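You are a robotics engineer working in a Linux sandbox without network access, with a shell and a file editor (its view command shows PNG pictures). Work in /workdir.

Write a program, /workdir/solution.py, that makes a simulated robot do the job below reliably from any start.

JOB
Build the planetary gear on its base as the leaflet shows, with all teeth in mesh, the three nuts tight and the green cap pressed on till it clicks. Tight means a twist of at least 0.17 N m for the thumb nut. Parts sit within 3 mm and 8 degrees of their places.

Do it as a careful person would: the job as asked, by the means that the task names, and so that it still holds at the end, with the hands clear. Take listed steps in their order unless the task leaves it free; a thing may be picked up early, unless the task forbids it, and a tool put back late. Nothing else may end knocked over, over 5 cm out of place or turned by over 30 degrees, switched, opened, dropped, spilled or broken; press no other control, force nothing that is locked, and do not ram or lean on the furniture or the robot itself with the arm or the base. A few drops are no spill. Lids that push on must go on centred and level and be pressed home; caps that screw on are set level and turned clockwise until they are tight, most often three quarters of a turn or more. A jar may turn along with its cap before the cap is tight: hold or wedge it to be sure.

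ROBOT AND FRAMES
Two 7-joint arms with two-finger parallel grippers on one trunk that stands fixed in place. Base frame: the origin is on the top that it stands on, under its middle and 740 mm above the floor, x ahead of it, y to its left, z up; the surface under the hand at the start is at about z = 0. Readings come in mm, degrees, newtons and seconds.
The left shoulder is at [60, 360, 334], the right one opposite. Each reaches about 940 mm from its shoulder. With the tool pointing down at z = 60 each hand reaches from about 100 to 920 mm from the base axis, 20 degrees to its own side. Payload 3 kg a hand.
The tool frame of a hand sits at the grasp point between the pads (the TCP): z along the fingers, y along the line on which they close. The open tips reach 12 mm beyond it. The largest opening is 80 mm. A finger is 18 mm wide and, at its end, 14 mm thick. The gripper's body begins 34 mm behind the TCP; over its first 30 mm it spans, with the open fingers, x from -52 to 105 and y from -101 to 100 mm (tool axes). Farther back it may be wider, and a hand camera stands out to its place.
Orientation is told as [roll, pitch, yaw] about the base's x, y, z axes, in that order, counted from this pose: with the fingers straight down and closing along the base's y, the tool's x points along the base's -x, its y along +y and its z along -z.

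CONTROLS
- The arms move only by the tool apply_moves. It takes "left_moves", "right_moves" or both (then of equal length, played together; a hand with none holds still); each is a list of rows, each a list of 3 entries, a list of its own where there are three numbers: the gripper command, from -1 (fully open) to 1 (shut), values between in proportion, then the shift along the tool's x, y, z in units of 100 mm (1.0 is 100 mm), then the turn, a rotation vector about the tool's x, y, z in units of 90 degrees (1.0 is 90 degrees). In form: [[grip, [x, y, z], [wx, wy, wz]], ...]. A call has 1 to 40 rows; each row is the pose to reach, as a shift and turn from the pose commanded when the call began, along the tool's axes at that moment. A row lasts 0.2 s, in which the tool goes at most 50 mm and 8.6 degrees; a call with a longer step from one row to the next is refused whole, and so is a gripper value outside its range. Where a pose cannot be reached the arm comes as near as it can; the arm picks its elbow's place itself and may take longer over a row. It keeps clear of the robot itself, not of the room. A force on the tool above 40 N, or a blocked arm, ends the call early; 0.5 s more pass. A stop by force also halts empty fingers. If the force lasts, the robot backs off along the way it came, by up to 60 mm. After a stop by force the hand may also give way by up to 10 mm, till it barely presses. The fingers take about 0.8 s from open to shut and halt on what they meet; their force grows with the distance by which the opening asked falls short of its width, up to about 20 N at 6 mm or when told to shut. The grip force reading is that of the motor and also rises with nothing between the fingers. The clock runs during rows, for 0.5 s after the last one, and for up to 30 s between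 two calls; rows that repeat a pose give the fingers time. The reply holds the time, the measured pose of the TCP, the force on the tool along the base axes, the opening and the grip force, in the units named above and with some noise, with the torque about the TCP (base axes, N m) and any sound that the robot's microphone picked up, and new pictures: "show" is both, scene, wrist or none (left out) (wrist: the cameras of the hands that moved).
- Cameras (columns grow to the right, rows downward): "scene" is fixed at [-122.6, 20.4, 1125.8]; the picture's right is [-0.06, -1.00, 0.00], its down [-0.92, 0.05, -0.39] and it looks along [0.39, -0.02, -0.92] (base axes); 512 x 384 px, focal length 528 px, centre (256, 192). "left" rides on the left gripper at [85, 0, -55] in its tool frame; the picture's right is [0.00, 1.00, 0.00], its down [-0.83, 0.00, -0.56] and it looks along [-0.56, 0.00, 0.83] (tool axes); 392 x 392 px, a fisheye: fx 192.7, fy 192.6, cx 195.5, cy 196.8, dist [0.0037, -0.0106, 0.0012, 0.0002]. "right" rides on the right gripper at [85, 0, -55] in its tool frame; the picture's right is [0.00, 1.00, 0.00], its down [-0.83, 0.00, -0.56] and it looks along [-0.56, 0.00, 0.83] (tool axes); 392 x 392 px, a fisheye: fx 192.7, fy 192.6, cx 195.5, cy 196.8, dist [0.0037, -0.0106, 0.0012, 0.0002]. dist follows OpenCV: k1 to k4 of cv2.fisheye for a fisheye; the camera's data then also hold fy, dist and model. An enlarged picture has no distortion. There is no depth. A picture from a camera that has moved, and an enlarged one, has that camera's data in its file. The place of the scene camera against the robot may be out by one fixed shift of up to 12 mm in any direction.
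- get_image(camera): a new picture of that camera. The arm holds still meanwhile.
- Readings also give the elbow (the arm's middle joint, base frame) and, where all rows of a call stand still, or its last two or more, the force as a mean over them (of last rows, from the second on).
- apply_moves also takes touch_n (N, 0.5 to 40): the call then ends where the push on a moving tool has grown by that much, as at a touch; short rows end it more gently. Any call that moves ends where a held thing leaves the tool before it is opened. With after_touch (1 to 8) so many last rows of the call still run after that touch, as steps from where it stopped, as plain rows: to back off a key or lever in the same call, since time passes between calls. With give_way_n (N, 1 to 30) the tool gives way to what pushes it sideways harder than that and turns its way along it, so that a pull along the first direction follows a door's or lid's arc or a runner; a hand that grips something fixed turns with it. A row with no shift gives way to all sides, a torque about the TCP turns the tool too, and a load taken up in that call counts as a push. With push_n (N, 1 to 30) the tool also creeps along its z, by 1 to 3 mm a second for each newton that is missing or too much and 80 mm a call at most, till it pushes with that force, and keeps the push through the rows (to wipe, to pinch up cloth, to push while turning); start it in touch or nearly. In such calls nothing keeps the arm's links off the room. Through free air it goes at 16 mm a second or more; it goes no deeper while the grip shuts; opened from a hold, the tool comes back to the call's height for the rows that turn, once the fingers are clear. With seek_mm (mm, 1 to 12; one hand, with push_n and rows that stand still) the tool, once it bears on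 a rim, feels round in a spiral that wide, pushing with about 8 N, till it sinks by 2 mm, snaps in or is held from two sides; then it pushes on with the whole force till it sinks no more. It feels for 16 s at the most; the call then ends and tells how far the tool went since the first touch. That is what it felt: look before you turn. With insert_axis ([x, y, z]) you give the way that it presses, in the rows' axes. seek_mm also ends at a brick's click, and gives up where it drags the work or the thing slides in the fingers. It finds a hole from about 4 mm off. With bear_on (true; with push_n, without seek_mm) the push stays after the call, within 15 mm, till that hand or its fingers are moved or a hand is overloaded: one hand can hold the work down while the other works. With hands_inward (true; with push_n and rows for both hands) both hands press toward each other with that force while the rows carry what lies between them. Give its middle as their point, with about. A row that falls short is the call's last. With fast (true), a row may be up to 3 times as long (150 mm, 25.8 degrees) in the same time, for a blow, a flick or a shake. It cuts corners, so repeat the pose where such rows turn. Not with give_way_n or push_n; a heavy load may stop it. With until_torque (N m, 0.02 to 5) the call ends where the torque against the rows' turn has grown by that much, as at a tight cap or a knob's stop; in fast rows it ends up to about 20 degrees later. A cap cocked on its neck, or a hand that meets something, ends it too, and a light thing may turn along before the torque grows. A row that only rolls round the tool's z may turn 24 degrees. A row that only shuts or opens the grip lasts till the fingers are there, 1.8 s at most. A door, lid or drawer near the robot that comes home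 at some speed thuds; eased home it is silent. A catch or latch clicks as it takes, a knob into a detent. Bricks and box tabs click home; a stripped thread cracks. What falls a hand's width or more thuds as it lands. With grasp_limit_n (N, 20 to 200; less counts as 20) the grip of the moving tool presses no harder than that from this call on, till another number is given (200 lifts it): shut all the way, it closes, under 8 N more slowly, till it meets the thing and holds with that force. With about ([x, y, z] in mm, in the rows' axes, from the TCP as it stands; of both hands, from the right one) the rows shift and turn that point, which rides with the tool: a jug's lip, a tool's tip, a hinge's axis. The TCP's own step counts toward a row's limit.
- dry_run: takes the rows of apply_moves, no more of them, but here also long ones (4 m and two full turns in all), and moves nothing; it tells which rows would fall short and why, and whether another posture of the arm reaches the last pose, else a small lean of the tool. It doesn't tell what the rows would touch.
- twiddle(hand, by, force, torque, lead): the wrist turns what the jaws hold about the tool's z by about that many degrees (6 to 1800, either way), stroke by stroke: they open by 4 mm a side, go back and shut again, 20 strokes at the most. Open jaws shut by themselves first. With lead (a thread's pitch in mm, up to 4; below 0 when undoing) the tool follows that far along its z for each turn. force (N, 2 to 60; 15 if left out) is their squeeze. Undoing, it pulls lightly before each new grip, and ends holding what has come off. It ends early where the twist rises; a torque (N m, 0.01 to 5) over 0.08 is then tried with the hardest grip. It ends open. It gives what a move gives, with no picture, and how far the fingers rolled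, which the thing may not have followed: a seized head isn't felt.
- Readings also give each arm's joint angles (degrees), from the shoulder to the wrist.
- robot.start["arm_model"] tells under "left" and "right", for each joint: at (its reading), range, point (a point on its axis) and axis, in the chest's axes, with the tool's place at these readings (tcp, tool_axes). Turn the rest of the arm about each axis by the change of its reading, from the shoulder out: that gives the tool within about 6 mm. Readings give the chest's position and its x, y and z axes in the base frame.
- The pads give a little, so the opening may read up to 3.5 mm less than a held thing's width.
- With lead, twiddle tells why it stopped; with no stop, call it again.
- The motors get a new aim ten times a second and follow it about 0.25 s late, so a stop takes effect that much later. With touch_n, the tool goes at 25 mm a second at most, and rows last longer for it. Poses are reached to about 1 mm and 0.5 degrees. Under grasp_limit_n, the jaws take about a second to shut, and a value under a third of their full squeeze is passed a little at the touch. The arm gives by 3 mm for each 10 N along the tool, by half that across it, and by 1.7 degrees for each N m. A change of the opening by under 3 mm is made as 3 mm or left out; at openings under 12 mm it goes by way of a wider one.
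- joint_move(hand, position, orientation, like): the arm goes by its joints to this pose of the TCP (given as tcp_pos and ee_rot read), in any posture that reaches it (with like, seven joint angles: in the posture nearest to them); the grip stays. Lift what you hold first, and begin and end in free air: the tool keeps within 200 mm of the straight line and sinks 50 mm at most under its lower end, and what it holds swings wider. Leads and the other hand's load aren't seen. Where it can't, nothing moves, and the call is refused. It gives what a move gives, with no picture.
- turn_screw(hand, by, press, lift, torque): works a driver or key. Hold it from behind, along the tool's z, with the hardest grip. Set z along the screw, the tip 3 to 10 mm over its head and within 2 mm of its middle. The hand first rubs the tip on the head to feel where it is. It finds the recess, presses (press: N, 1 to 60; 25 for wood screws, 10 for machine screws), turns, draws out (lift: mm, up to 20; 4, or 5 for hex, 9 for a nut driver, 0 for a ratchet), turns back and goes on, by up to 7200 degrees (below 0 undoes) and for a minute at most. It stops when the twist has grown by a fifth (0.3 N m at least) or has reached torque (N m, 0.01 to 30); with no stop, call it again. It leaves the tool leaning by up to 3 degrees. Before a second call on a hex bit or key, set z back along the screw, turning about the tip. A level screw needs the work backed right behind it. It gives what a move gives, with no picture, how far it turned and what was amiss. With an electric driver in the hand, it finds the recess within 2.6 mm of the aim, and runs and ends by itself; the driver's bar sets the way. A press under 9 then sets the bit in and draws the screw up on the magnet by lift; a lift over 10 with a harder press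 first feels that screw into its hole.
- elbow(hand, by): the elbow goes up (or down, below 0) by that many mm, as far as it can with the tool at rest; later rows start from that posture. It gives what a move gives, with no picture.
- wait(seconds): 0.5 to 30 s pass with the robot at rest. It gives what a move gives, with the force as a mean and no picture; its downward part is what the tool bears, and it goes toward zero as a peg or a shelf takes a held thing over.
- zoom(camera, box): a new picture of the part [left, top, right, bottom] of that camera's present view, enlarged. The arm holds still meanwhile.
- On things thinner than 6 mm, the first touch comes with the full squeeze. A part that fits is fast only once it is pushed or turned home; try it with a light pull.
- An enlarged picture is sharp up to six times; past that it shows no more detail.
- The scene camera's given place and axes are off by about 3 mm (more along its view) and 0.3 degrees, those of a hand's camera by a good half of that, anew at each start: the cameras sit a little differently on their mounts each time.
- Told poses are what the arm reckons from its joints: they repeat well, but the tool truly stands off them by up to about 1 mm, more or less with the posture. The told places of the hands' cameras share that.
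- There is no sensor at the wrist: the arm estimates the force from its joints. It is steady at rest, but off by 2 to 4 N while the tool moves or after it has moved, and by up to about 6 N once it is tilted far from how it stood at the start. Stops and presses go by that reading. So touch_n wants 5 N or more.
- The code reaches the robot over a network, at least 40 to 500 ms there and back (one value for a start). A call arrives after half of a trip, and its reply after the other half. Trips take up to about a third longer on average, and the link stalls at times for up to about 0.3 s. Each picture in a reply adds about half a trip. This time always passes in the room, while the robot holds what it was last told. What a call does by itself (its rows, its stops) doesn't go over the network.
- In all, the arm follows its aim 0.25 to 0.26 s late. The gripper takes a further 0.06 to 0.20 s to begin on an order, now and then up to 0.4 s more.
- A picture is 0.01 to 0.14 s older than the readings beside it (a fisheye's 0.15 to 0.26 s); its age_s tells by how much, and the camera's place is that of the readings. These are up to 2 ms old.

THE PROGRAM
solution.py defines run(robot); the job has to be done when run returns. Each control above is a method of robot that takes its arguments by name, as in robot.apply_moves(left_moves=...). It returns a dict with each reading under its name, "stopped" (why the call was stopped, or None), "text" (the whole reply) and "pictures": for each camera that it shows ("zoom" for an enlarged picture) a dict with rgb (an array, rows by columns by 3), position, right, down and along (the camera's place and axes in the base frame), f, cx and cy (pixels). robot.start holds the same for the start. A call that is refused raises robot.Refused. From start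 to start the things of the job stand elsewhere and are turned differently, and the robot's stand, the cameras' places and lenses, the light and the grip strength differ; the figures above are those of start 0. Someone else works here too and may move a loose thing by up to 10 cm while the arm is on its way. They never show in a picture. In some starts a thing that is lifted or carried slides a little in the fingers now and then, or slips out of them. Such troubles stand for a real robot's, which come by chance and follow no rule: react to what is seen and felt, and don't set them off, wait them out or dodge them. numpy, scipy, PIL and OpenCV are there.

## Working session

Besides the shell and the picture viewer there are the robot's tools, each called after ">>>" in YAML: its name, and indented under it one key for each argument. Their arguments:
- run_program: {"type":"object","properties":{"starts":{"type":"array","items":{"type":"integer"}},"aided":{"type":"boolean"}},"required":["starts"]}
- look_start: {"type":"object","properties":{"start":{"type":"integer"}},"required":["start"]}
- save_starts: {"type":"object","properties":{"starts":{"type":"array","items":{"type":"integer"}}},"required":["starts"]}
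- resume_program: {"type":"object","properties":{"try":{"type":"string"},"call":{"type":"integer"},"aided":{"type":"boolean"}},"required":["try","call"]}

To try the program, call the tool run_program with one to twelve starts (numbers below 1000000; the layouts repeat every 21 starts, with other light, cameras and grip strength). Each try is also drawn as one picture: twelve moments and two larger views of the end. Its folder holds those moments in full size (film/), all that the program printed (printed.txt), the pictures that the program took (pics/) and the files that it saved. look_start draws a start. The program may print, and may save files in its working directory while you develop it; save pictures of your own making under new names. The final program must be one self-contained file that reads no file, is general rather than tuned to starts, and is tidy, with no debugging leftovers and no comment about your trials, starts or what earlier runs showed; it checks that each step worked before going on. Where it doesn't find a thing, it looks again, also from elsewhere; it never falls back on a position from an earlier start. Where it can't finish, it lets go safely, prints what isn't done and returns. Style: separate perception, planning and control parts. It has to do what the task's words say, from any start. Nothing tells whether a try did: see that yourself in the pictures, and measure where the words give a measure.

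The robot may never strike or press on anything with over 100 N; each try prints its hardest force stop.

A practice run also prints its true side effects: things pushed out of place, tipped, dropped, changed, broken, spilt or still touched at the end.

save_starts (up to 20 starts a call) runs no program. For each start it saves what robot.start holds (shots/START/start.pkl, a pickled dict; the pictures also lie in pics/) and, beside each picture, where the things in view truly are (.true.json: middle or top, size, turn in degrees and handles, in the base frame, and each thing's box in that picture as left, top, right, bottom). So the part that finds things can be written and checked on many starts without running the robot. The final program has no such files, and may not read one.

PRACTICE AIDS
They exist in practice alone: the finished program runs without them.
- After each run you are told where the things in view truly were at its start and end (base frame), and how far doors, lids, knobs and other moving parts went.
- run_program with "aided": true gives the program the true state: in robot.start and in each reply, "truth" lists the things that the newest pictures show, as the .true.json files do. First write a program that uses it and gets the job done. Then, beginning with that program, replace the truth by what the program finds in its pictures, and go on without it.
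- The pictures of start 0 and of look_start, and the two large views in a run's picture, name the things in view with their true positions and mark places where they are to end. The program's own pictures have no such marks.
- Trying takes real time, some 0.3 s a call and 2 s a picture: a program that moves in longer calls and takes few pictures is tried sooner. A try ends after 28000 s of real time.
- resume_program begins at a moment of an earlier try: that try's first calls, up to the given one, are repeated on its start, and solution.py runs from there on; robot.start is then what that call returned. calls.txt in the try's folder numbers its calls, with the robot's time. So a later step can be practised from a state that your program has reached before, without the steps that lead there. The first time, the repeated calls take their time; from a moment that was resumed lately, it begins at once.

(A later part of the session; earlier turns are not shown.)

```bash
cd /workdir/dev; cat p6_job.py; cat dbg.py build.py
```

```text
# =============================================================================
# The job
# =============================================================================

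def overlook(x, y, z, lean=20.0, yaw=0.0):
    """A tool pose from which the hand's camera looks down at the table."""
    return Pose(about_z(yaw) @ rotation([0, lean, 0]) @ DOWN, [x, y, z])


def spread(points, margin):
    """The points, shifted by margin to each side."""
    return np.vstack([points + polar(margin, angle) for angle in range(0, 360, 45)])


class Job:
    SIGN = {"left": 1, "right": -1}
    TRIES = 1

    def __init__(self, robot):
        self.arms = {side: Arm(robot, side) for side in self.SIGN}
        self.table = Table([arm.reach.shoulder for arm in self.arms.values()])
        self.planner = Planner(self.table, {side: arm.reach for side, arm in self.arms.items()})
        self.steps = leaflet_steps()
        self.parked = set()
        self.stands = {}    # where each arm's camera sees the base
        self.held = None    # (arm, part, grip, the part's pose in the tool's frame)

    # --- getting about ---

    def go(self, arm, goal):
        """Takes the hand, with what it holds, to the goal on a safe route."""
        boxes, load = hand_boxes(max(arm.opening, 40 * (1 - arm.grip))), None
        if self.held and self.held[0] is arm:
            _, load, _, in_tool = self.held
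            load.pose = arm.aim @ in_tool
            boxes = np.vstack([boxes, load_box(load, arm.aim)])
        self.parked.discard(arm.side)
        arm.travel(arm.reach.route(arm.aim, goal, boxes, surface_of(self.table.things(but=load))), rest=1)

    def park(self, arm):
        if arm.side not in self.parked:
            if arm.aim.p[2] < 200:
                self.go(arm, arm.aim.raised(200 - arm.aim.p[2]))
            self.go(arm, arm.reach.join([400, 45 * self.SIGN[arm.side], 300, 0, 0, 0, 0]))
            self.parked.add(arm.side)

    def use(self, side):
        """The arm on that side, with the other one out of its way."""
        for arm in self.arms.values():
            if arm.side != side:
                self.park(arm)
        return self.arms[side]

    # --- looking for things ---

    def overhead(self, arm):
        view, tool = arm.camera.look(arm.tool)
        return Overhead(view, self.table.columns + [arm.fingers(tool)])

    def survey(self):
        """Finds the base, the leaflet and all loose parts; looks from more places while some are missing."""
        table, overheads = self.table, []
        for arm in sorted(self.arms.values(), key=lambda arm: self.SIGN[arm.side] * arm.aim.p[1]):
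            arm.grip = -1.0
            self.go(arm, arm.aim.raised(max(0.0, (200 if table.leaflet else 330) - arm.aim.p[2])))
            self.go(arm, overlook(430, 300 * self.SIGN[arm.side], 330))
        overheads += [self.overhead(arm) for arm in self.arms.values()]
        for side, viewpoint in self.more_viewpoints():
            table.base = table.base or find_base(overheads)
            table.leaflet = table.leaflet or find_leaflet(overheads)
            if table.base and table.leaflet:
                table.loose = find_parts(overheads, table.base, [table.leaflet, *table.built.values()], table.wanted())
                if len(table.loose) == sum(table.wanted().values()):
                    return
            if viewpoint is not None:
                arm = self.use(side)
                self.go(arm, viewpoint)
                overheads.append(self.overhead(arm))
        if not table.base:
            raise Trouble("the base is not to be seen")

    def more_viewpoints(self):
        middle = self.table.base.pose.p[1] if self.table.base else 0.0
        for x, aside, z in ((430, 120, 210), (450, 420, 220), (380, 60, 260)):
            for side, sign in self.SIGN.items():
                yield side, overlook(x, middle + sign * aside, z)
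        yield None, None

    def sight(self, arm, plan):
        """Takes a close look at a loose part, from as nearly straight above it as there is room for."""
        part, points = plan.part, surface_of(self.table.things() + self.table.columns)
        hover = self.hover(plan)
        for shift in (85, 65, 45, 25) if plan.grip.lean == 0 else ():
            pose = hover.shifted(-shift * hover.R[:, 0]).raised(15)
            if arm.reach.strain(pose) < 8 and clearance(pose, hand_boxes(80), points) > 18:
                hover = pose
                break
        self.go(arm, hover)
        view, tool = arm.camera.look(arm.tool, spread(part.surface, 14))
        others = [arm.fingers(tool), self.table.base] + [p for p in self.table.loose if p is not part]
        if locate_loose(view, part, others) < 0.5:
            raise Trouble(f"the {part.kind} is not where it was")

    def inspect(self, arm):
        """Looks at the whole gear from above; returns the supports of its parts."""
        table = self.table
        outward = bearing(table.base.pose.p - arm.reach.shoulder)
        yaw = outward + np.clip(arm.reach.split(arm.aim)[3], -70, 100)
        self.go(arm, Pose(about_z(yaw) @ DOWN, table.base.pose.p + polar(45, yaw) + 150 * UPRIGHT))
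        known = self.stands.get(arm.side)
        table.level(known)
        view, tool = arm.camera.look(arm.tool, table.base.pose.apply(np.c_[circle(85.0), np.full(len(circle(85.0)), 30)]))
        blockers = [arm.fingers(tool)] + ([self.carried(tool)] if self.held else [])
        support = locate_gear(view, table.base, table.built.values(), blockers, *((2.5, 0.3) if known else (7.0, 1.5)))
        table.level()
        self.stands[arm.side] = table.base.pose
        return support

    def carried(self, tool):
        _, part, _, in_tool = self.held
        part.pose = tool @ in_tool
        return part

    # --- taking and placing ---

    def choose(self, slots, parts, sides, near=None):
        """The easiest plan that the arm can really follow: straight into the gear, or else by way of the table."""
        for find in (self.planner.direct, self.planner.relays):
            plans, refused = find(slots, parts, sides), []
            if near:
                plans.sort(key=lambda plan: plan.cost + near.apart(plan.grasp)[1] / 15)
            for plan in plans:
                if len(refused) == 14:
                    break
                if any(pose.apart(bad)[0] < 20 and pose.apart(bad)[1] < 7 and side == plan.side
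                       for side, bad in refused for pose in (plan.grasp, plan.release)):
                    continue
                arm = self.use(plan.side)
                if not arm.reaches([self.hover(plan), plan.grasp, plan.grasp.raised(40)]):
                    refused.append((plan.side, plan.grasp))
                elif not arm.reaches([self.hover(plan), plan.release.raised(60), plan.release]):
                    refused.append((plan.side, plan.release))
                else:
                    return plan
        return None

    @staticmethod
    def hover(plan):
        return plan.grasp.shifted(-(85 if plan.part.shape.radius > 60 else 50) * plan.grasp.R[:, 2])

    def fetch(self, slots):
        """Picks up a part for one of the slots; returns the plan for it."""
        kind = slots[0].kind
        for _ in range(4):
            plan = self.choose(slots, [part for part in self.table.loose if part.kind == kind], self.arms)
            if not plan:
                raise Trouble(f"no {kind} is within reach")
            arm = self.use(plan.side)
            arm.grip = 1 - plan.grip.opening(GRIP_ROOM) / 40
            self.sight(arm, plan)
            plan = self.choose(slots, [plan.part], [arm.side], near=arm.aim)
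            if plan:
                self.grasp(arm, plan)
                return plan
        raise Trouble(f"there is no room to grip a {kind}")

    def grasp(self, arm, plan):
        part, grip = plan.part, plan.grip
        arm.grip = 1 - grip.opening(GRIP_ROOM) / 40
        above = plan.grasp.shifted(-(part.shape.height + 8) * plan.grasp.R[:, 2])
        self.go(arm, above.shifted(-10 * above.R[:, 2]))
        arm.glide(above)
        if arm.feel(plan.grasp, 5.0) and arm.tool.apart(plan.grasp)[0] > 1.5:
            raise Trouble(f"the fingers met something above the {part.kind}")
        arm.shut()
        if not arm.holds(grip.width):
            raise Trouble(f"the fingers missed the {part.kind}")
        in_tool = arm.tool.inverse() @ part.pose
        self.held = (arm, part, grip, in_tool.shifted([0, grip.pose.inverse().p[1] - in_tool.p[1], 0]))

    def let_go(self, rise):
        arm, _, grip, _ = self.held
        arm.open_to(grip.opening(RELEASE_ROOM))
        self.held = None
        arm.travel([[arm.aim.shifted(-rise * arm.aim.R[:, 2])]], 16.0)

    def check_hold(self):
        arm, part, grip, _ = self.held
        if not arm.holds(grip.width):
            raise Trouble(f"the {part.kind} slipped out of the fingers")

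    def set_down(self, goal):
        """Puts the held part down on the table."""
        arm, part, _, in_tool = self.held
        release = goal @ in_tool.inverse()
        self.go(arm, release.raised(14))
        self.check_hold()
        arm.feel(release.raised(-1.0), 3.0, 6.0)
        part.pose = goal
        self.let_go(45.0)

    def line_up(self, plan):
        """Looks at the held part over its slot; returns the tool's pose with the part seated."""
        arm, part, grip, in_tool = self.held
        table = self.table
        if arm.side not in self.stands:
            self.inspect(arm)
        table.level(self.stands[arm.side])
        goal = self.turned_like(plan)
        over = (goal @ in_tool.inverse()).raised(plan.slot.entry + (12 if part.shape.radius > 60 else 16))
        if norm((over.p - arm.aim.p)[:2]) > 6:
            self.go(arm, over.raised(5))
        arm.glide(over)
        self.check_hold()
        wanted = np.vstack([spread(self.carried(arm.tool).surface, 7), spread(goal.p, 32)])
        view, tool = arm.camera.look(arm.tool, wanted)
        fingers = arm.fingers(tool)
        support, slid = locate_held(view, self.carried(tool), tool, [fingers])
        if support < 0.4:
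            raise Trouble(f"the {part.kind} sits askew in the fingers")
        locate_gear(view, table.base, table.built.values(), [fingers, part], 2.5, 0.2)
        table.level()
        seen = tool.inverse() @ part.pose
        if slid:
            self.held = (arm, part, grip, seen)
        return self.turned_like(plan) @ seen.inverse(), seen

    def turned_like(self, plan):
        """The slot's goal as now known, turned to the like position that the plan has chosen."""
        goal = self.table.goal(plan.slot)
        turn = plan.goal.yaw - goal.yaw
        return goal.turned(turn - wrap(turn, PERIOD.get(plan.slot.kind, 1e-9)))

    def lower(self, arm, seat, entry):
        """Lowers the held part toward its seat; returns how far short of it the part stopped."""
        arm.glide(seat.raised(entry + 6))
        arm.glide(seat.raised(entry + 2), 2.0)
        depth = min(entry, 5.0)
        if not arm.feel(seat.raised(entry - depth), 1.2, 5.0) and entry > depth:
            arm.feel(seat.raised(0.5), 4.0)
        return arm.tool.p[2] - seat.p[2]

    def insert(self, plan):
        """Seats the held part in its slot."""
        arm, slot = self.arms[plan.side], plan.slot
        for nudge in (0.0, 0.0, 1.0, -1.0):
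            seat, seen = self.line_up(plan)
            seat = seat.shifted(nudge * seat.R[:, 0])
            for turn in (0, 20, -20) if slot.kind == "wheel" else (0,):
                short = self.lower(arm, seat.turned(turn), slot.entry)
                self.check_hold()
                if short < {"nut": slot.entry + 1.5, "cap": slot.entry - 2}.get(slot.kind, 2.6):
                    return seen
                arm.glide(arm.aim.raised(6))
        raise Trouble(f"the {slot.name} does not go into its place")

    def tighten(self, arm):
        for _ in range(4):
            arm.twist(1080, 1.0, 0.25)
            print(arm.reply["text"])
            if arm.reply["stopped"]:
                return
        raise Trouble("the nut does not get tight")

    def press_home(self, arm, cap):
        arm.shut()
        arm.glide(Pose(arm.aim.R, cap.pose.p + (cap.shape.height + TIP + 10) * UPRIGHT))
        arm.feel(arm.aim.raised(-12), 2.0, 6.0)
        arm.play([arm.aim] * 15, push_n=29)
        print(arm.reply["text"])
        arm.travel([[arm.aim.raised(30)]], 16.0)

    def fill(self, slots):
        """Fills one of the slots, or brings a part for them within reach."""
        plan = self.fetch(slots)
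        if not plan.slot:
            self.set_down(plan.goal)
            return
        arm, part, slot = self.arms[plan.side], plan.part, plan.slot
        seen = self.insert(plan)
        if slot.kind == "nut":
            self.tighten(arm)
        seated = arm.tool @ seen
        part.pose = Pose.upright([*seated.p[:2], self.table.goal(slot).p[2]], seated.yaw)
        self.let_go(28.0)
        if slot.kind == "cap":
            self.press_home(arm, part)
        self.table.loose.remove(part)
        self.table.built[slot] = part
        if self.inspect(arm)[part] < 0.4:
            print(f"the {slot.name} looks out of place")

    def recover(self):
        """Puts down what is held and looks at everything anew."""
        if self.held:
            arm, part, grip, in_tool = self.held
            if arm.holds(grip.width):
                pose = arm.aim @ in_tool
                spots = [spot for spot in self.planner.free_spots(part) if 330 < norm(spot - arm.reach.shoulder) < 560]
                self.set_down(Pose.upright(min(spots, key=lambda spot: norm(spot - pose.p)), pose.yaw))
            self.held = None
        self.survey()

    def build(self):
        for step in self.steps:
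            troubles = 0
            while slots := [slot for slot in step if slot not in self.table.built]:
                try:
                    self.fill(slots)
                except Trouble as trouble:
                    print(trouble)
                    troubles += 1
                    if troubles == self.TRIES:
                        raise
                    self.recover()

    def withdraw(self):
        for arm in self.arms.values():
            self.park(arm)


def run(robot):
    job = Job(robot)
    try:
        job.survey()
        job.build()
        print("The gear is built.")
    except Trouble as trouble:
        missing = [slot.name for step in job.steps for slot in step if slot not in job.table.built]
        print(f"Stopped because {trouble}. Not done: {', '.join(missing)}.")
    job.withdraw()


# ---- development wrapper ----
import pickle as _pk, traceback as _tb, time as _time
np.set_printoptions(precision=2, suppress=True, linewidth=170)
_LOG = open('log.txt', 'w', buffering=1)
_S = {'n': 0, 't': 0.0, 'k': 0, 'job': None}
def _log(*a): print(f"[{_S['n']} {_S['t']:.0f}]", *a, file=_LOG)
_print = print
def print(*a, **k):
    if 'file' in k: return _print(*a, **k)
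    _print(f"[{_S['n']} {_S['t']:.0f}]", *a); _print('PRINT', *a, file=_LOG)
class _Proxy:
    def __init__(s, r): s._r = r; s.start = r.start; s.Refused = r.Refused
    def __getattr__(s, name):
        f = getattr(s._r, name)
        def call(**kw):
            _S['n'] += 1
            r = f(**kw)
            if r.get('time'): _S['t'] = r['time']
            side = kw.get('hand') or ('left' if 'left_moves' in kw else 'right' if 'right_moves' in kw else None)
            o = {k: v for k, v in kw.items() if not k.endswith('_moves')}
            if name == 'dry_run':
                if 'fall short' in r['text']: _log('  dry', side, r['text'][:260].replace('\n', ' '))
            elif side:
                extra = [l for l in r['text'].split('\n') if not l.startswith(('left_', 'right_', 'time', 'chest', 'left joints', 'right joints', 'stopped'))]
                _log(' ', name[:5], side[0], len(kw.get(side + '_moves', [])), o or '', r[side + '_tcp_pos'], r[side + '_ee_rot'], 'F', r[side + '_ft_force'], 'T', r[side + '_torque'], 'o', r[side + '_opening'], 'q7', r[side + '_joint angles'][6], (r['stopped'] or '')[:170 if name != 'apply_moves' or 'push_n' in kw else 70], ' | '.join(extra)[:400])
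            else: _log(' ', name, o)
            return r
        return call
def _P(p): return (p.R.copy(), p.p.copy())
def _pose_text(p): return f"{p.p} yaw {p.yaw:.1f} tilt {p.tilt:.1f}"
def _kind(b): return getattr(b, 'kind', None)
def _shot(name, view, before, bodies, others):
    _S['k'] += 1
    tag = f"L{_S['n']:04d}_{name}"
    pic = dict(rgb=view.rgb, f=view.focal[0], fy=view.focal[1], cx=view.centre[0] + .5, cy=view.centre[1] + .5, dist=view.distortion, model='fisheye' if view.distortion is not None else None)
    _pk.dump(dict(pic=pic, pose=_P(view.pose), before=before, after=[(b.kind, _P(b.pose)) for b in bodies], fingers=_S.get('fingers')), open(tag + '.pkl', 'wb'))
    k = 2
    im = cv2.resize((255 * (view.rgb / 255.) ** .75).astype(np.uint8), None, fx=k, fy=k, interpolation=cv2.INTER_CUBIC)
    for i, b in enumerate(bodies):
        for x, y in view.project(b.pose.apply(visible_edges(view, b, list(bodies) + list(others))[0])):
            cv2.circle(im, (int(((x + .5) * k - .5) * 8), int(((y + .5) * k - .5) * 8)), 7, ((0, 255, 0), (255, 0, 255), (0, 255, 255))[i % 3], -1, cv2.LINE_AA, 3)
    cv2.putText(im, tag, (5, 22), 0, .7, (255, 255, 255), 2)
    cv2.imwrite(tag + '.jpg', im[..., ::-1], [cv2.IMWRITE_JPEG_QUALITY, 88])
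def _wrap(cls, name):
    def deco(g):
        f = getattr(cls, name)
        setattr(cls, name, lambda *a, **k: g(f, *a, **k))
    return deco
@_wrap(Camera, 'look')
def _(f, self, *a, **k):
    view, tool = f(self, *a, **k); _S['view'] = view; _S['tool'] = tool
    drift = tool.p - _S['job'].arms[self.side].tool.p
    if norm(drift) > 0.3: _log('   drift', drift)
    _S['fingers'] = (_P(tool), _S['job'].arms[self.side].opening)
    return view, tool
@_wrap(Job, 'overhead')
def _(f, self, arm):
    r = f(self, arm); _shot('survey', _S['view'], [], [], []); return r
@_wrap(Job, 'survey')
def _(f, self):
    f(self); t = self.table
    _log('SURVEY base', _pose_text(t.base.pose), 'leaflet', t.leaflet and t.leaflet.pose.p, [(p.kind, p.pose.p[:2].round().tolist(), round(p.pose.yaw)) for p in t.loose])
_ll = locate_loose
def locate_loose(view, part, others, *a, **k):
    before = [(b.kind, _P(b.pose)) for b in [part] + [o for o in others if _kind(o)]]; old = part.pose
    r = _ll(view, part, others, *a, **k)
    _log('SIGHT', part.kind, f'support {r:.2f}', _pose_text(part.pose), 'moved', part.pose.p - old.p)
    _shot('sight_' + part.kind, view, before, [part], others); return r
_lh = locate_held
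def locate_held(view, part, tool, others):
    old = tool.inverse() @ part.pose; _S['heldbefore'] = (part.kind, _P(part.pose))
    r = _lh(view, part, tool, others); d = tool.inverse() @ part.pose
    _log('   HELD', part.kind, f'{r[0]:.2f}', 'SLID' if r[1] else '', 'shift', d.p - old.p, 'turn', Rotation.from_matrix(d.R @ old.R.T).as_rotvec(degrees=True))
    _S['heldpart'] = part
    return r
_lg = locate_gear
def locate_gear(view, base, built, others, *a, **k):
    t = _S['job'].table; bodies = [base] + list(built); old = {b: b.pose for b in bodies}; t0 = _time.process_time()
    support = _lg(view, base, built, others, *a, **k); part = _S.pop('heldpart', None)
    _log('GEAR', f'cpu {_time.process_time() - t0:.1f} base {support[base]:.2f}', base.pose.p, f'yaw {base.pose.yaw:.2f} tilt {base.pose.tilt:.2f}', 'moved', base.pose.p - old[base].p)
    text = []
    for slot, p in t.built.items():
        if support[p] > 0:
            loc = (base.pose.inverse() @ p.pose).p - slot.pose.p
            text.append(f"{slot.name.replace('planet ', 'p')} {support[p]:.2f} ({loc[0]:.1f},{loc[1]:.1f}) {t.turn_of(slot):.1f}")
    if text: _log('      ', ' | '.join(text))
    before = [(b.kind, _P(old[b])) for b in bodies] + ([_S['heldbefore']] if part else [])
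    _shot(('held_' + part.kind) if part else 'check', view, before, bodies + ([part] if part else []), others)
    return support
@_wrap(Job, 'choose')
def _(f, self, *a, **k):
    p = f(self, *a, **k)
    if p:
        R = self.arms[p.side].reach
        _log('PLAN', p.slot.name if p.slot else 'relay ' + p.part.kind, p.side, f'cost {p.cost:.1f} lean {p.grip.lean}', p.grasp.p, R.split(p.grasp)[:4].round(), '->', p.release.p, R.split(p.release)[:4].round())
    else: _log('PLAN none')
    return p
@_wrap(Job, 'lower')
def _(f, self, arm, seat, *a, **k):
    _log('SEAT', seat.p, Rotation.from_matrix(seat.R @ DOWN).as_euler('xyz', degrees=True))
    r = f(self, arm, seat, *a, **k); _log('LOWER short', np.round(r, 2), 'off', arm.tool.p - seat.p); return r
def _dump(job):
    t = job.table
    held = job.held and (job.held[0].side, t.loose.index(job.held[1]), (_P(job.held[2].pose), job.held[2].width, job.held[2].lean), _P(job.held[3]))
    _pk.dump(dict(n=_S['n'], arms={s: dict(aim=_P(a.aim), tool=_P(a.tool), grip=a.grip, opening=a.opening, told=_P(a.camera.told), mount=_P(a.camera.mount), sample=dict(a.camera.sample), shoulder=a.reach.shoulder) for s, a in job.arms.items()},
                  base=_P(t.base.pose), leaflet=t.leaflet and _P(t.leaflet.pose), loose=[(p.kind, _P(p.pose)) for p in t.loose], built={s.name: _P(p.pose) for s, p in t.built.items()}, parked=job.parked, stands={k: _P(v) for k, v in job.stands.items()}, held=held),
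             open(f"S{_S['n']:04d}.pkl", 'wb'))
@_wrap(Job, 'fill')
def _(f, self, slots):
    _dump(self); _log('=== FILL', [s.name for s in slots])
    if STOP_AT and slots[0].name.startswith(STOP_AT): raise SystemExit
    f(self, slots)
def _restore(robot, path):
    d = _pk.load(open(path, 'rb')); job = Job.__new__(Job); job.arms = {}; _S['n'] = d['n']
    for s, a in d['arms'].items():
        arm = job.arms[s] = Arm.__new__(Arm); cam = arm.camera = Camera.__new__(Camera)
        arm.robot = cam.robot = robot; arm.side = cam.side = s
        arm.aim, arm.tool, arm.grip, arm.opening, arm.reach = Pose(*a['aim']), Pose(*a['tool']), a['grip'], a['opening'], Reach(a['shoulder'])
        cam.told, cam.mount, cam.sample = Pose(*a['told']), Pose(*a['mount']), a['sample']
    _A = Arm; globals()['Arm'] = lambda r, s: job.arms[s]
    job.__init__(robot); globals()['Arm'] = _A
    t = job.table; t.base = Part('base', Pose(*d['base'])); t.leaflet = Body(LEAFLET, Pose(*d['leaflet']))
    t.loose = [Part(k, Pose(*p)) for k, p in d['loose']]
    names = {s.name: s for step in job.steps for s in step}
    t.built = {names[n]: Part(names[n].kind, Pose(*p)) for n, p in d['built'].items()}
    job.parked, job.stands = d['parked'], {k: Pose(*v) for k, v in d['stands'].items()}
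    return job
@_wrap(Job, '__init__')
def _(f, self, robot):
    _S['job'] = self; f(self, robot)
    _log('MOUNT', {s: a.camera.mount.p - a.camera.told.p for s, a in self.arms.items()})
_run = run
def run(robot):
    robot = _Proxy(robot)
    try:
        if RESUME:
            job = _restore(robot, RESUME)
            if 'experiment' in globals(): experiment(job, robot)
            else: job.build(); job.withdraw()
        else: _run(robot)
    except SystemExit: print('stopped for practice')
    except Exception: print(_tb.format_exc())
import sys,glob,argparse
ap=argparse.ArgumentParser(); ap.add_argument('--final',action='store_true'); ap.add_argument('--resume'); ap.add_argument('--stop'); ap.add_argument('--extra'); a=ap.parse_args()
s=''.join(open(f).read() for f in sorted(glob.glob('/workdir/dev/p[0-9]*.py')))
if not a.final:
    s+=f'\nRESUME={a.resume!r}\nSTOP_AT={a.stop!r}\n'+open('/workdir/dev/dbg.py').read()
    if a.extra: s+=open(a.extra).read()
compile(s,'solution.py','exec'); open('/workdir/solution.py','w').write(s); print(len(s.splitlines()),'lines')
```

```bash
cd /workdir; cat runs/010_start0/printed.txt | head -80; cat /tmp/x1.py; ls runs; ls runs/009_start1
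```

```text
[ 84.5  -0.1 -55. ]
wait 1.1 [526.0, 323.0, 312.2] [0.0, 0.0, 0.0] [0.0, -12.4, 4.3, 135.6, 1.1, 56.8, 3.6]
wait 2.2 [526.0, 323.0, 312.2] [0.0, 0.0, 0.0] [0.0, -12.4, 4.3, 135.6, 1.1, 56.8, 3.6]
wait 3.3 [526.0, 323.0, 312.2] [0.0, 0.0, 0.0] [0.0, -12.4, 4.3, 135.6, 1.1, 56.8, 3.6]
pic None ['stopped', 'text', 'taken', 'pictures'] cam [441.5 322.9 367.2] tool [526.  323.  312.2] [0. 0. 0.] age 0.184
move 6.3 [399.5, 199.9, 200.0] [-0.1, 0.0, 60.0] [2.7, -18.4, 24.5, 159.0, 12.1, 38.3, 76.5]
pic None ['stopped', 'text', '3.25 times; it has an f, cx and cy of its own', 'pictures'] cam [357.5 125.7 255. ] tool [399.69 198.86 199.93] [-0.08  0.05 60.02] age 0.209
wait 7.5 [399.5, 199.9, 200.1] [-0.1, 0.0, 60.0] [2.7, -18.4, 24.5, 159.0, 12.1, 38.3, 76.4]
wait 8.6 [399.5, 199.9, 200.1] [-0.1, 0.0, 60.0] [2.7, -18.4, 24.5, 159.0, 12.1, 38.3, 76.4]
wait 9.7 [399.5, 199.9, 200.1] [-0.1, 0.0, 60.0] [2.7, -18.4, 24.5, 159.0, 12.1, 38.3, 76.4]
wait 10.8 [399.5, 199.9, 200.1] [-0.1, 0.0, 60.0] [2.7, -18.4, 24.5, 159.0, 12.1, 38.3, 76.4]
pic None ['stopped', 'text', 'taken', 'pictures'] cam [357.5 125.8 255. ] tool [399.72 198.93 199.91] [-0.07  0.06 59.98] age 0.195
show 11.8 [399.5, 199.9, 200.1] [-0.1, 0.0, 60.0] [2.7, -18.4, 24.5, 159.0, 12.1, 38.3, 76.4] cam [357.5 125.8 255. ] tool [399.72 198.93 199.91] [-0.07  0.06 59.98] age 0.191
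move 16.2 [320.1, -0.1, 159.8] [0.0, 0.1, -59.9] [24.9, 0.3, 29.3, 147.9, -0.4, 31.9, -5.5]
pic None ['stopped', 'text', '3.25 times; it has an f, cx and cy of its own', 'pictures'] cam [278.2  72.8 214.9] tool [320.7   -0.13 159.76] [  0.06   0.1  -59.88] age 0.211
wait 17.5 [320.2, -0.0, 159.9] [0.0, 0.1, -59.9] [24.9, 0.3, 29.3, 147.9, -0.3, 31.9, -5.5]
wait 18.6 [320.2, -0.0, 159.9] [0.0, 0.1, -59.9] [24.9, 0.3, 29.3, 147.9, -0.3, 31.9, -5.5]
wait 19.7 [320.1, -0.0, 159.9] [0.0, 0.1, -59.9] [24.9, 0.3, 29.3, 147.9, -0.3, 31.9, -5.5]
wait 20.8 [320.2, -0.0, 159.9] [0.0, 0.1, -59.9] [24.9, 0.3, 29.3, 147.9, -0.3, 31.9, -5.5]
pic None ['stopped', 'text', 'taken', 'pictures'] cam [278.1  72.9 214.9] tool [320.64  -0.02 159.78] [  0.07   0.08 -59.85] age 0.187
show 21.7 [320.2, -0.0, 159.9] [0.0, 0.1, -59.9] [24.9, 0.3, 29.3, 147.9, -0.3, 31.9, -5.5] cam [278.1  72.9 214.9] tool [320.64  -0.02 159.78] [  0.07   0.08 -59.85] age 0.207
move 23.2 [320.1, -0.4, 150.1] [0.0, 0.1, -59.9] [24.8, 2.0, 29.1, 148.0, -2.0, 30.3, -4.3]
pic None ['stopped', 'text', '3.25 times; it has an f, cx and cy of its own', 'pictures'] cam [278.2  72.8 205.3] tool [320.71  -0.13 150.17] [  0.07   0.09 -59.87] age 0.211
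wait 24.5 [320.1, -0.4, 150.2] [0.0, 0.1, -59.9] [24.8, 2.0, 29.1, 148.0, -2.0, 30.4, -4.3]
wait 25.6 [320.1, -0.4, 150.2] [0.0, 0.1, -59.9] [24.8, 2.0, 29.1, 148.0, -2.0, 30.4, -4.3]
wait 26.7 [320.1, -0.4, 150.2] [0.0, 0.1, -59.9] [24.8, 2.0, 29.1, 148.0, -2.0, 30.4, -4.3]
wait 27.8 [320.1, -0.4, 150.2] [0.0, 0.1, -59.9] [24.8, 2.0, 29.1, 148.0, -2.0, 30.4, -4.3]
pic None ['stopped', 'text', 'taken', 'pictures'] cam [278.2  72.8 205.3] tool [320.72  -0.13 150.18] [  0.07   0.08 -59.87] age 0.184
show 28.7 [320.1, -0.4, 150.2] [0.0, 0.1, -59.9] [24.8, 2.0, 29.1, 148.0, -2.0, 30.4, -4.3] cam [278.2  72.8 205.3] tool [320.72  -0.13 150.18] [  0.07   0.08 -59.87] age 0.183
def run(robot):
    arm = Arm(robot, 'left')
    def rep(tag, r):
        t = tool_pose(r, 'left') if 'left_tcp_pos' in r else None
        s = f"{tag} {r.get('time')} " + (f"{r['left_tcp_pos']} {r['left_ee_rot']} {r['left_joint angles']}" if t else str(list(r)))
        for k, p in r['pictures'].items():
            c = camera_pose(p); u = c @ arm.camera.told.inverse(); s += f" cam {p['position']} tool {u.p} {Rotation.from_matrix(u.R @ DOWN).as_euler('xyz', degrees=True)} age {p.get('age_s')}"
        _print(s)
    _print(arm.camera.told.p)
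    for k in range(3): rep('wait', robot.wait(seconds=.5))
    rep('pic', robot.get_image(camera='left'))
    for goal in (Pose(about_z(60) @ DOWN, [400, 200, 200]), Pose(about_z(-60) @ DOWN, [320, 0, 160]), Pose(about_z(-60) @ DOWN, [320, 0, 150])):
        arm.travel([[goal]], rest=1); rep('move', arm.reply)
        rep('pic', robot.zoom(camera='left', box=[100, 100, 200, 200]))
        for k in range(4): rep('wait', robot.wait(seconds=.5))
        rep('pic', robot.get_image(camera='left'))
        rep('show', robot.apply_moves(**arm.rows([arm.aim]), show='wrist'))
002_start0
003_start0
004_start0
005_start0
006_start1
006_start12
006_start5
006_start9
007_start0
008_start0
009_start0
009_start1
009_start9
010_start0
L0005_survey.jpg
L0005_survey.pkl
L0006_survey.jpg
L0006_survey.pkl
L0011_sight_bush.jpg
L0011_sight_bush.pkl
L0019_check.jpg
L0019_check.pkl
L0022_held_bush.jpg
L0022_held_bush.pkl
L0030_check.jpg
L0030_check.pkl
L0036_sight_carrier.jpg
L0036_sight_carrier.pkl
L0044_check.jpg
L0044_check.pkl
L0047_held_carrier.jpg
L0047_held_carrier.pkl
L0054_check.jpg
L0054_check.pkl
L0058_sight_ring.jpg
L0058_sight_ring.pkl
L0067_held_ring.jpg
L0067_held_ring.pkl
L0073_held_ring.jpg
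L0073_held_ring.pkl
L0079_held_ring.jpg
L0079_held_ring.pkl
L0085_held_ring.jpg
L0085_held_ring.pkl
S0006.pkl
S0030.pkl
S0054.pkl
calls.txt
film
film.png
log.txt
pics
printed.txt
solution.py
```

```bash
cd /workdir; cut -c1-230 runs/009_start1/log.txt | head -120
```

```text
[0 0] MOUNT {'left': array([-1.46, -0.05, -0.82]), 'right': array([1.97, 0.  , 0.92])}
[1 1]   apply r 1  [580.7, -119.5, 350.0] [0.0, 0.0, 0.0] F [-0.1, -0.1, -0.1] T [0.0, -0.01, -0.01] o 80.1 q7 25.0  
[2 4]   apply r 12  [430.0, -299.9, 330.0] [0.1, 19.9, 0.1] F [-0.1, 0.4, -0.3] T [-0.11, 0.05, 0.13] o 80.1 q7 7.9  
[3 5]   apply l 1  [572.8, 328.0, 374.5] [-0.1, 0.0, 0.1] F [0.2, -0.2, -0.1] T [0.01, 0.02, -0.01] o 80.1 q7 3.2  
[4 7]   apply l 10  [430.0, 299.5, 330.2] [0.1, 19.8, 0.3] F [-0.1, -1.6, -1.1] T [0.07, 0.06, -0.16] o 80.1 q7 5.9  
[5 7]   get_image {'camera': 'left'}
[5 7]    drift [-0.43  0.08 -0.29]
[6 7]   get_image {'camera': 'right'}
[6 7]    drift [-0.28  0.3   0.59]
[6 7] SURVEY base [293.    -6.06   0.  ] yaw 0.0 tilt 0.0 leaflet [520.  -5.   4.] [('ring', [247.0, -191.0], -10), ('ring', [203.0, 132.0], -10), ('bridge', [497.0, -335.0], -10), ('wheel', [551.0, 285.0], -10), ('planet', [289.0
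[6 7] === FILL ['bush']
[7 23]   apply r 15  [342.9, -642.6, 300.6] [-0.2, 0.0, -45.0] F [0.4, 0.4, -0.8] T [0.08, 0.29, 0.16] o 80.1 q7 10.9  
[9 23] PLAN bush left cost 5.8 lean 0.0 [461.57 324.08  14.2 ] [403.  -5.  14.   5.] -> [293.    -6.06  26.2 ] [434. -58.  26.  58.]
[10 26]   apply l 12  [526.6, 324.5, 79.5] [0.2, 0.1, 0.2] F [-1.2, -0.5, 0.7] T [0.13, -0.04, 0.0] o 43.0 q7 6.7  
[11 26]   zoom {'camera': 'left', 'box': [150, 71, 237, 152]}
[11 26]    drift [-0.08 -0.31 -0.23]
[11 26] SIGHT bush support 0.97 [461.86 323.79   0.  ] yaw 0.0 tilt 0.0 moved [ 0.29 -0.29  0.  ]
[13 26] PLAN bush left cost 5.8 lean 0.0 [461.86 323.79  14.2 ] [403.  -5.  14.   5.] -> [293.    -6.06  26.2 ] [434. -58.  26.  58.]
[14 29]   apply l 8  [461.5, 323.7, 41.6] [0.2, 0.1, 0.2] F [1.4, -3.0, -1.5] T [0.2, 0.2, 0.04] o 43.0 q7 8.7  
[15 30]   apply l 2  [461.7, 323.7, 31.7] [0.2, 0.1, 0.2] F [1.0, -2.2, -0.4] T [0.21, 0.24, 0.09] o 43.0 q7 9.0  
[16 31]   apply l 4 {'touch_n': 8.0} [462.3, 324.0, 14.6] [0.2, 0.1, 0.2] F [1.2, -2.3, -2.1] T [0.09, 0.25, 0.02] o 43.0 q7 9.3  
[17 32]   apply l 2  [462.1, 324.2, 14.4] [0.2, 0.1, 0.2] F [1.3, -2.3, -2.1] T [0.1, 0.25, 0.03] o 26.9 q7 9.3  
[18 36]   apply l 16  [320.3, -41.2, 149.7] [0.0, -0.2, -52.3] F [0.7, -0.6, -0.8] T [0.07, 0.08, -0.04] o 26.9 q7 9.1  
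[19 36]   zoom {'camera': 'left', 'box': [115, 41, 273, 200]}
[19 36]    drift [-1.14 -0.85 -0.26]
[19 36] GEAR cpu 0.1 base 0.70 [293.45 -10.29   0.9 ] yaw 0.16 tilt 0.13 moved [ 0.45 -4.23  0.9 ]
[20 40]   apply l 13  [293.7, -10.1, 62.5] [0.0, 0.1, -0.1] F [1.5, -1.4, -1.0] T [-0.01, 0.16, -0.15] o 26.9 q7 68.1  
[21 41]   apply l 1  [293.8, -10.3, 57.3] [0.0, 0.1, -0.1] F [1.5, -1.6, -0.1] T [0.11, 0.14, -0.04] o 26.9 q7 68.8  
[22 41]   zoom {'camera': 'left', 'box': [142, 175, 247, 280]}
[22 41]    HELD bush 0.91  shift [ 0.15 -0.04 -0.06] turn [-0.03 -0.12  0.  ]
[22 41] GEAR cpu 0.1 base 0.86 [295.03  -9.93   1.12] yaw 0.13 tilt 0.17 moved [1.56 0.27 0.23]
[22 41] SEAT [295.33  -9.94  27.46] [0.17 0.22 0.2 ]
[23 42]   apply l 2  [295.0, -9.8, 47.8] [0.0, 0.1, 0.4] F [1.8, -1.4, -2.1] T [0.07, 0.2, 0.07] o 26.9 q7 70.0  
[24 43]   apply l 3  [295.0, -9.7, 43.6] [0.1, 0.1, 0.4] F [1.0, -1.7, -2.3] T [0.09, 0.23, 0.08] o 26.9 q7 70.4  
[25 45]   apply l 6 {'touch_n': 5.0} [295.5, -9.7, 36.3] [0.0, 0.1, 0.4] F [0.1, -2.2, -3.7] T [0.0, 0.04, -0.01] o 26.9 q7 71.0  
[26 46]   apply l 3 {'touch_n': 8.0} [295.2, -10.2, 28.6] [0.0, 0.1, 0.4] F [-0.4, -0.2, -0.3] T [0.01, 0.05, 0.1] o 26.9 q7 71.7  
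[26 46] LOWER short 1.14 off [-0.13 -0.26  1.14]
[27 47]   apply l 1  [295.2, -10.2, 28.6] [0.3, 0.5, 0.4] F [-0.4, -0.4, -1.7] T [-0.06, -0.02, 0.12] o 35.0 q7 71.1  
[28 48]   apply l 4  [295.2, -10.1, 55.7] [0.3, 0.5, 0.4] F [-0.1, -1.5, -1.3] T [0.08, 0.09, -0.09] o 35.0 q7 68.6  
[29 51]   apply l 9  [340.5, -9.7, 151.1] [0.2, 0.4, 0.3] F [1.6, -2.3, -1.2] T [0.12, 0.32, -0.05] o 35.0 q7 54.8  
[30 51]   zoom {'camera': 'left', 'box': [115, 41, 273, 199]}
[30 51] GEAR cpu 0.1 base 0.81 [294.35  -9.68   1.28] yaw 0.08 tilt 0.24 moved [0.88 0.52 0.38]
[30 51]        bush 0.73 (0.5,-0.2) -0.0
[30 51] === FILL ['carrier 1']
[31 53]   apply l 7  [339.8, -10.5, 199.7] [0.2, 0.4, 0.3] F [0.3, -2.3, -1.4] T [0.13, 0.02, -0.01] o 35.0 q7 52.0  
[32 58]   apply l 23  [343.8, 642.1, 301.7] [0.1, -0.1, 44.9] F [0.4, -3.0, -2.6] T [0.09, 0.12, -0.05] o 35.0 q7 11.3  
[34 58] PLAN carrier 1 right cost 3.7 lean 0.0 [ 399.41 -195.06   23.  ] [377.  26.  23.   4.] -> [285.51 -25.19  45.28] [404.  56.  45.   4.]
[35 63]   apply r 20  [472.7, -152.6, 87.9] [-0.2, -0.1, 30.1] F [0.1, -1.3, 0.7] T [0.04, 0.07, 0.14] o 80.1 q7 -2.3  
[36 63]   zoom {'camera': 'right', 'box': [125, 53, 268, 196]}
[36 63]    drift [-0.16 -0.33 -0.06]
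[36 63] SIGHT carrier support 0.96 [ 415.08 -187.91    0.  ] yaw 30.2 tilt 0.0 moved [ 0.08 -1.85  0.  ]
[38 63] PLAN carrier 1 right cost 3.7 lean 0.0 [ 399.52 -196.97   23.  ] [377.  26.  23.   5.] -> [285.51 -25.19  45.28] [404.  56.  45.   4.]
[39 66]   apply r 9  [399.7, -196.9, 62.4] [-0.2, -0.1, 30.1] F [1.5, -0.5, 0.2] T [0.0, 0.24, 0.19] o 80.1 q7 -2.8  
[40 67]   apply r 2  [399.9, -196.8, 52.4] [-0.2, -0.1, 30.0] F [0.9, 0.2, 0.2] T [-0.12, 0.22, 0.24] o 80.1 q7 -2.6  
[41 69]   apply r 6 {'touch_n': 8.0} [399.7, -196.7, 23.1] [-0.2, -0.1, 30.1] F [0.4, -0.1, 0.4] T [-0.08, 0.15, 0.27] o 80.1 q7 -2.1  
[42 71]   apply r 2  [399.7, -196.5, 23.1] [0.2, 0.1, 30.1] F [0.5, -0.9, 0.1] T [-0.02, 0.2, 0.26] o 69.3 q7 -2.6  
[43 74]   apply r 13  [316.0, 29.9, 151.4] [-0.1, 0.0, 61.0] F [0.9, -0.8, -1.3] T [0.12, 0.01, 0.06] o 69.3 q7 -2.0  
[44 74]   zoom {'camera': 'right', 'box': [116, 42, 274, 201]}
[44 74]    drift [ 0.22 -0.99 -0.02]
[44 74] GEAR cpu 0.1 base 0.73 [295.1  -10.7    1.17] yaw 0.01 tilt 0.11 moved [ 0.62 -1.11 -0.11]
[44 74]        bush 0.68 (0.5,-0.1) 0.0
[45 77]   apply r 9  [286.1, -26.1, 71.6] [0.2, -0.1, 59.9] F [0.6, -0.8, -0.5] T [-0.02, 0.08, 0.36] o 69.3 q7 3.2  
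[46 78]   apply r 1  [286.1, -25.8, 66.8] [0.2, -0.1, 59.9] F [0.8, -0.9, 0.1] T [-0.01, 0.05, 0.33] o 69.3 q7 4.0  
[47 78]   zoom {'camera': 'right', 'box': [126, 182, 265, 323]}
[47 78]    drift [ 0.01 -1.08  0.13]
[47 78]    HELD carrier 0.87  shift [-0.28  0.04 -1.09] turn [-0.26 -0.39  0.28]
[47 78] GEAR cpu 0.1 base 0.81 [295.4  -10.27   1.56] yaw 0.07 tilt 0.06 moved [0.3  0.5  0.39]
[47 78]        bush 0.91 (0.3,-0.2) 0.0
[47 78] SEAT [286.61 -25.64  44.7 ] [-0.06  0.49 60.23]
[48 80]   apply r 2  [285.9, -26.2, 55.6] [0.3, 0.5, 60.5] F [0.7, -0.3, 0.2] T [-0.05, 0.03, 0.31] o 69.3 q7 4.8  
[49 80]   apply r 2  [287.0, -25.0, 51.8] [-0.2, 0.5, 60.4] F [0.1, -0.6, -0.1] T [-0.04, -0.13, 0.28] o 69.3 q7 6.5  
[50 82]   apply r 6 {'touch_n': 5.0} [286.1, -25.6, 46.3] [-0.2, 0.5, 60.4] F [0.2, -0.9, 0.9] T [-0.01, -0.13, 0.2] o 69.3 q7 7.2 stopped in row 6 (right hand): the force on the tool changed by as muc 
[50 82] LOWER short 1.6 off [-0.51  0.04  1.6 ]
[51 84]   apply r 1  [286.1, -25.6, 46.2] [-0.2, 0.5, 59.9] F [0.1, -0.6, 0.4] T [-0.03, -0.13, 0.19] o 77.3 q7 7.6  
[52 85]   apply r 4  [286.2, -25.7, 73.5] [-0.2, 0.5, 59.9] F [-0.8, -1.4, -1.0] T [0.04, -0.05, -0.04] o 77.3 q7 3.9  
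[53 87]   apply r 9  [318.0, 28.4, 151.6] [0.2, 0.0, 60.4] F [-0.2, 0.4, -0.3] T [-0.17, -0.03, 0.21] o 77.3 q7 -2.4  
[54 87]   zoom {'camera': 'right', 'box': [116, 42, 274, 201]}
[54 87]    drift [-0.15 -0.99  0.03]
[54 87] GEAR cpu 0.1 base 0.68 [294.97 -10.42   1.55] yaw 0.08 tilt 0.13 moved [-0.14  0.35  0.38]
[54 87]        bush 0.43 (1.2,-0.6) -0.0 | carrier 1 0.80 (0.3,0.3) 0.3
[54 87] === FILL ['ring 1']
[56 87] PLAN ring 1 right cost 8.3 lean 0.0 [188.12  74.81  27.  ] [453.  74.  27. -89.] -> [289.89 -69.5   40.55] [370.  52.  41. -57.]
[57 92]   apply r 16  [270.2, 53.0, 126.9] [-0.1, -0.2, -14.9] F [0.5, -0.2, 1.3] T [0.05, 0.14, 0.12] o 29.0 q7 81.7  
[58 92]   get_image {'camera': 'right'}
[58 92]    drift [0.41 0.56 0.1 ]
[58 92] SIGHT ring support 0.82 [203.42 132.38   0.  ] yaw -12.5 tilt 0.0 moved [-0.02  0.38  0.  ]
[60 92] PLAN ring 1 right cost 8.2 lean 0.0 [185.58  75.93  27.  ] [454.  74.  27. -91.] -> [289.89 -69.5   40.55] [370.  52.  41. -57.]
[61 95]   apply r 9  [185.8, 75.9, 69.7] [-0.2, 0.2, -17.4] F [-0.1, -0.7, 1.0] T [0.16, 0.1, 0.24] o 29.0 q7 100.4  
[62 96]   apply r 2  [185.7, 75.8, 59.9] [-0.1, 0.2, -17.4] F [-0.2, -0.3, 0.7] T [0.11, 0.15, 0.31] o 29.0 q7 101.3  
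[63 98]   apply r 7 {'touch_n': 8.0} [185.8, 75.9, 27.3] [-0.2, 0.2, -17.4] F [-0.8, 0.3, 0.4] T [-0.02, 0.14, 0.23] o 29.0 q7 103.9  
[64 99]   apply r 2  [185.8, 75.8, 27.2] [-0.1, 0.2, -17.9] F [-0.5, 0.4, 0.2] T [-0.03, 0.21, 0.22] o 13.3 q7 104.3  
[65 103]   apply r 16  [289.6, -69.8, 134.3] [0.1, 0.1, -5.6] F [0.7, 0.2, -1.9] T [0.03, 0.15, 0.1] o 13.3 q7 55.1  
[66 104]   apply r 1  [289.5, -70.0, 128.6] [0.1, 0.1, -5.7] F [0.3, -0.2, -0.8] T [0.04, 0.15, 0.11] o 13.3 q7 55.3  
[67 104]   get_image {'camera': 'right'}
[67 104]    drift [ 0.1   0.53 -0.04]
[67 104]    HELD ring 0.77  shift [ 0.84 -0.27 -0.33] turn [-0.36 -0.01 -0.75]
[67 104] GEAR cpu 0.1 base 0.73 [295.73  -8.81   1.39] yaw 0.30 tilt 0.07 moved [ 0.76  1.71 -0.16]
[67 104]        carrier 1 0.71 (-0.0,0.3) -0.4
[67 104] SEAT [291.23 -67.32  40.63] [-0.46  0.2  -5.82]
[68 106]   apply r 2  [291.2, -67.7, 122.7] [-0.4, 0.4, -5.7] F [-0.1, -0.1, -1.2] T [0.0, 0.15, 0.03] o 13.3 q7 56.0  
[69 107]   apply r 3  [291.2, -67.4, 118.6] [-0.4, 0.4, -5.7] F [1.1, -0.6, -1.6] T [0.06, 0.25, 0.07] o 13.3 q7 56.3  
[70 109]   apply r 6 {'touch_n': 5.0} [291.1, -67.5, 114.9] [-0.6, -0.2, -5.8] F [-0.3, -1.2, -0.1] T [0.06, 0.18, 0.09] o 13.3 q7 58.2 stopped in row 6 (right hand): the force on the tool changed by as muc 
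[70 109] LOWER short 74.27 off [-0.13 -0.18 74.27]
[71 110]   apply r 1  [291.4, -66.8, 121.1] [-0.7, -0.2, -5.7] F [0.5, -1.0, -3.5] T [0.09, 0.1, -0.01] o 13.3 q7 57.8  
[72 111]   apply r 2  [290.0, -69.2, 128.1] [-0.2, 0.0, -5.3] F [-0.2, 0.1, -2.6] T [0.04, 0.09, 0.02] o 13.3 q7 55.6  
[73 111]   get_image {'camera': 'right'}
[73 111]    drift [-0.08  0.41 -0.17]
[73 111]    HELD ring 0.77  shift [ 0.93 -0.26 -0.31] turn [-0.38 -0.13 -0.88]
[73 111] GEAR cpu 0.1 base 0.71 [295.6   -8.54   1.65] yaw 0.64 tilt 0.07 moved [0.63 1.98 0.1 ]
[73 111]        carrier 1 0.68 (-0.2,0.4) -0.3
[73 111] SEAT [291.45 -67.17  40.94] [-0.49  0.33 -5.6 ]
[74 113]   apply r 2  [291.5, -67.0, 123.1] [-0.7, 0.2, -5.7] F [0.1, -0.6, -1.3] T [-0.03, 0.1, 0.17] o 13.3 q7 56.8  
[75 114]   apply r 3  [291.3, -67.1, 119.2] [-0.7, 0.2, -5.7] F [0.1, -0.1, -0.9] T [-0.04, 0.02, 0.16] o 13.3 q7 57.0  
[76 116]   apply r 6 {'touch_n': 5.0} [291.1, -67.5, 114.7] [-0.3, 0.4, -5.9] F [-0.4, 0.1, -0.7] T [-0.09, 0.05, 0.18] o 13.3 q7 56.6 stopped in row 6 (right hand): the force on the tool changed by as muc 
[76 116] LOWER short 73.76 off [-0.35 -0.33 73.76]
[77 117]   apply r 1  [291.0, -67.6, 120.5] [-0.3, 0.4, -5.8] F [-0.4, 0.4, -2.8] T [-0.16, 0.06, 0.0] o 13.3 q7 56.2  
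[78 118]   apply r 2  [289.6, -69.4, 129.3] [0.0, 0.1, -5.3] F [-0.4, 0.1, -2.3] T [-0.03, 0.03, -0.04] o 13.3 q7 55.2  
[79 118]   get_image {'camera': 'right'}
[79 118]    drift [ 0.34  0.3  -0.02]
[79 118]    HELD ring 0.77  shift [ 0.98 -0.25 -0.37] turn [-0.48 -0.5  -1.03]
```

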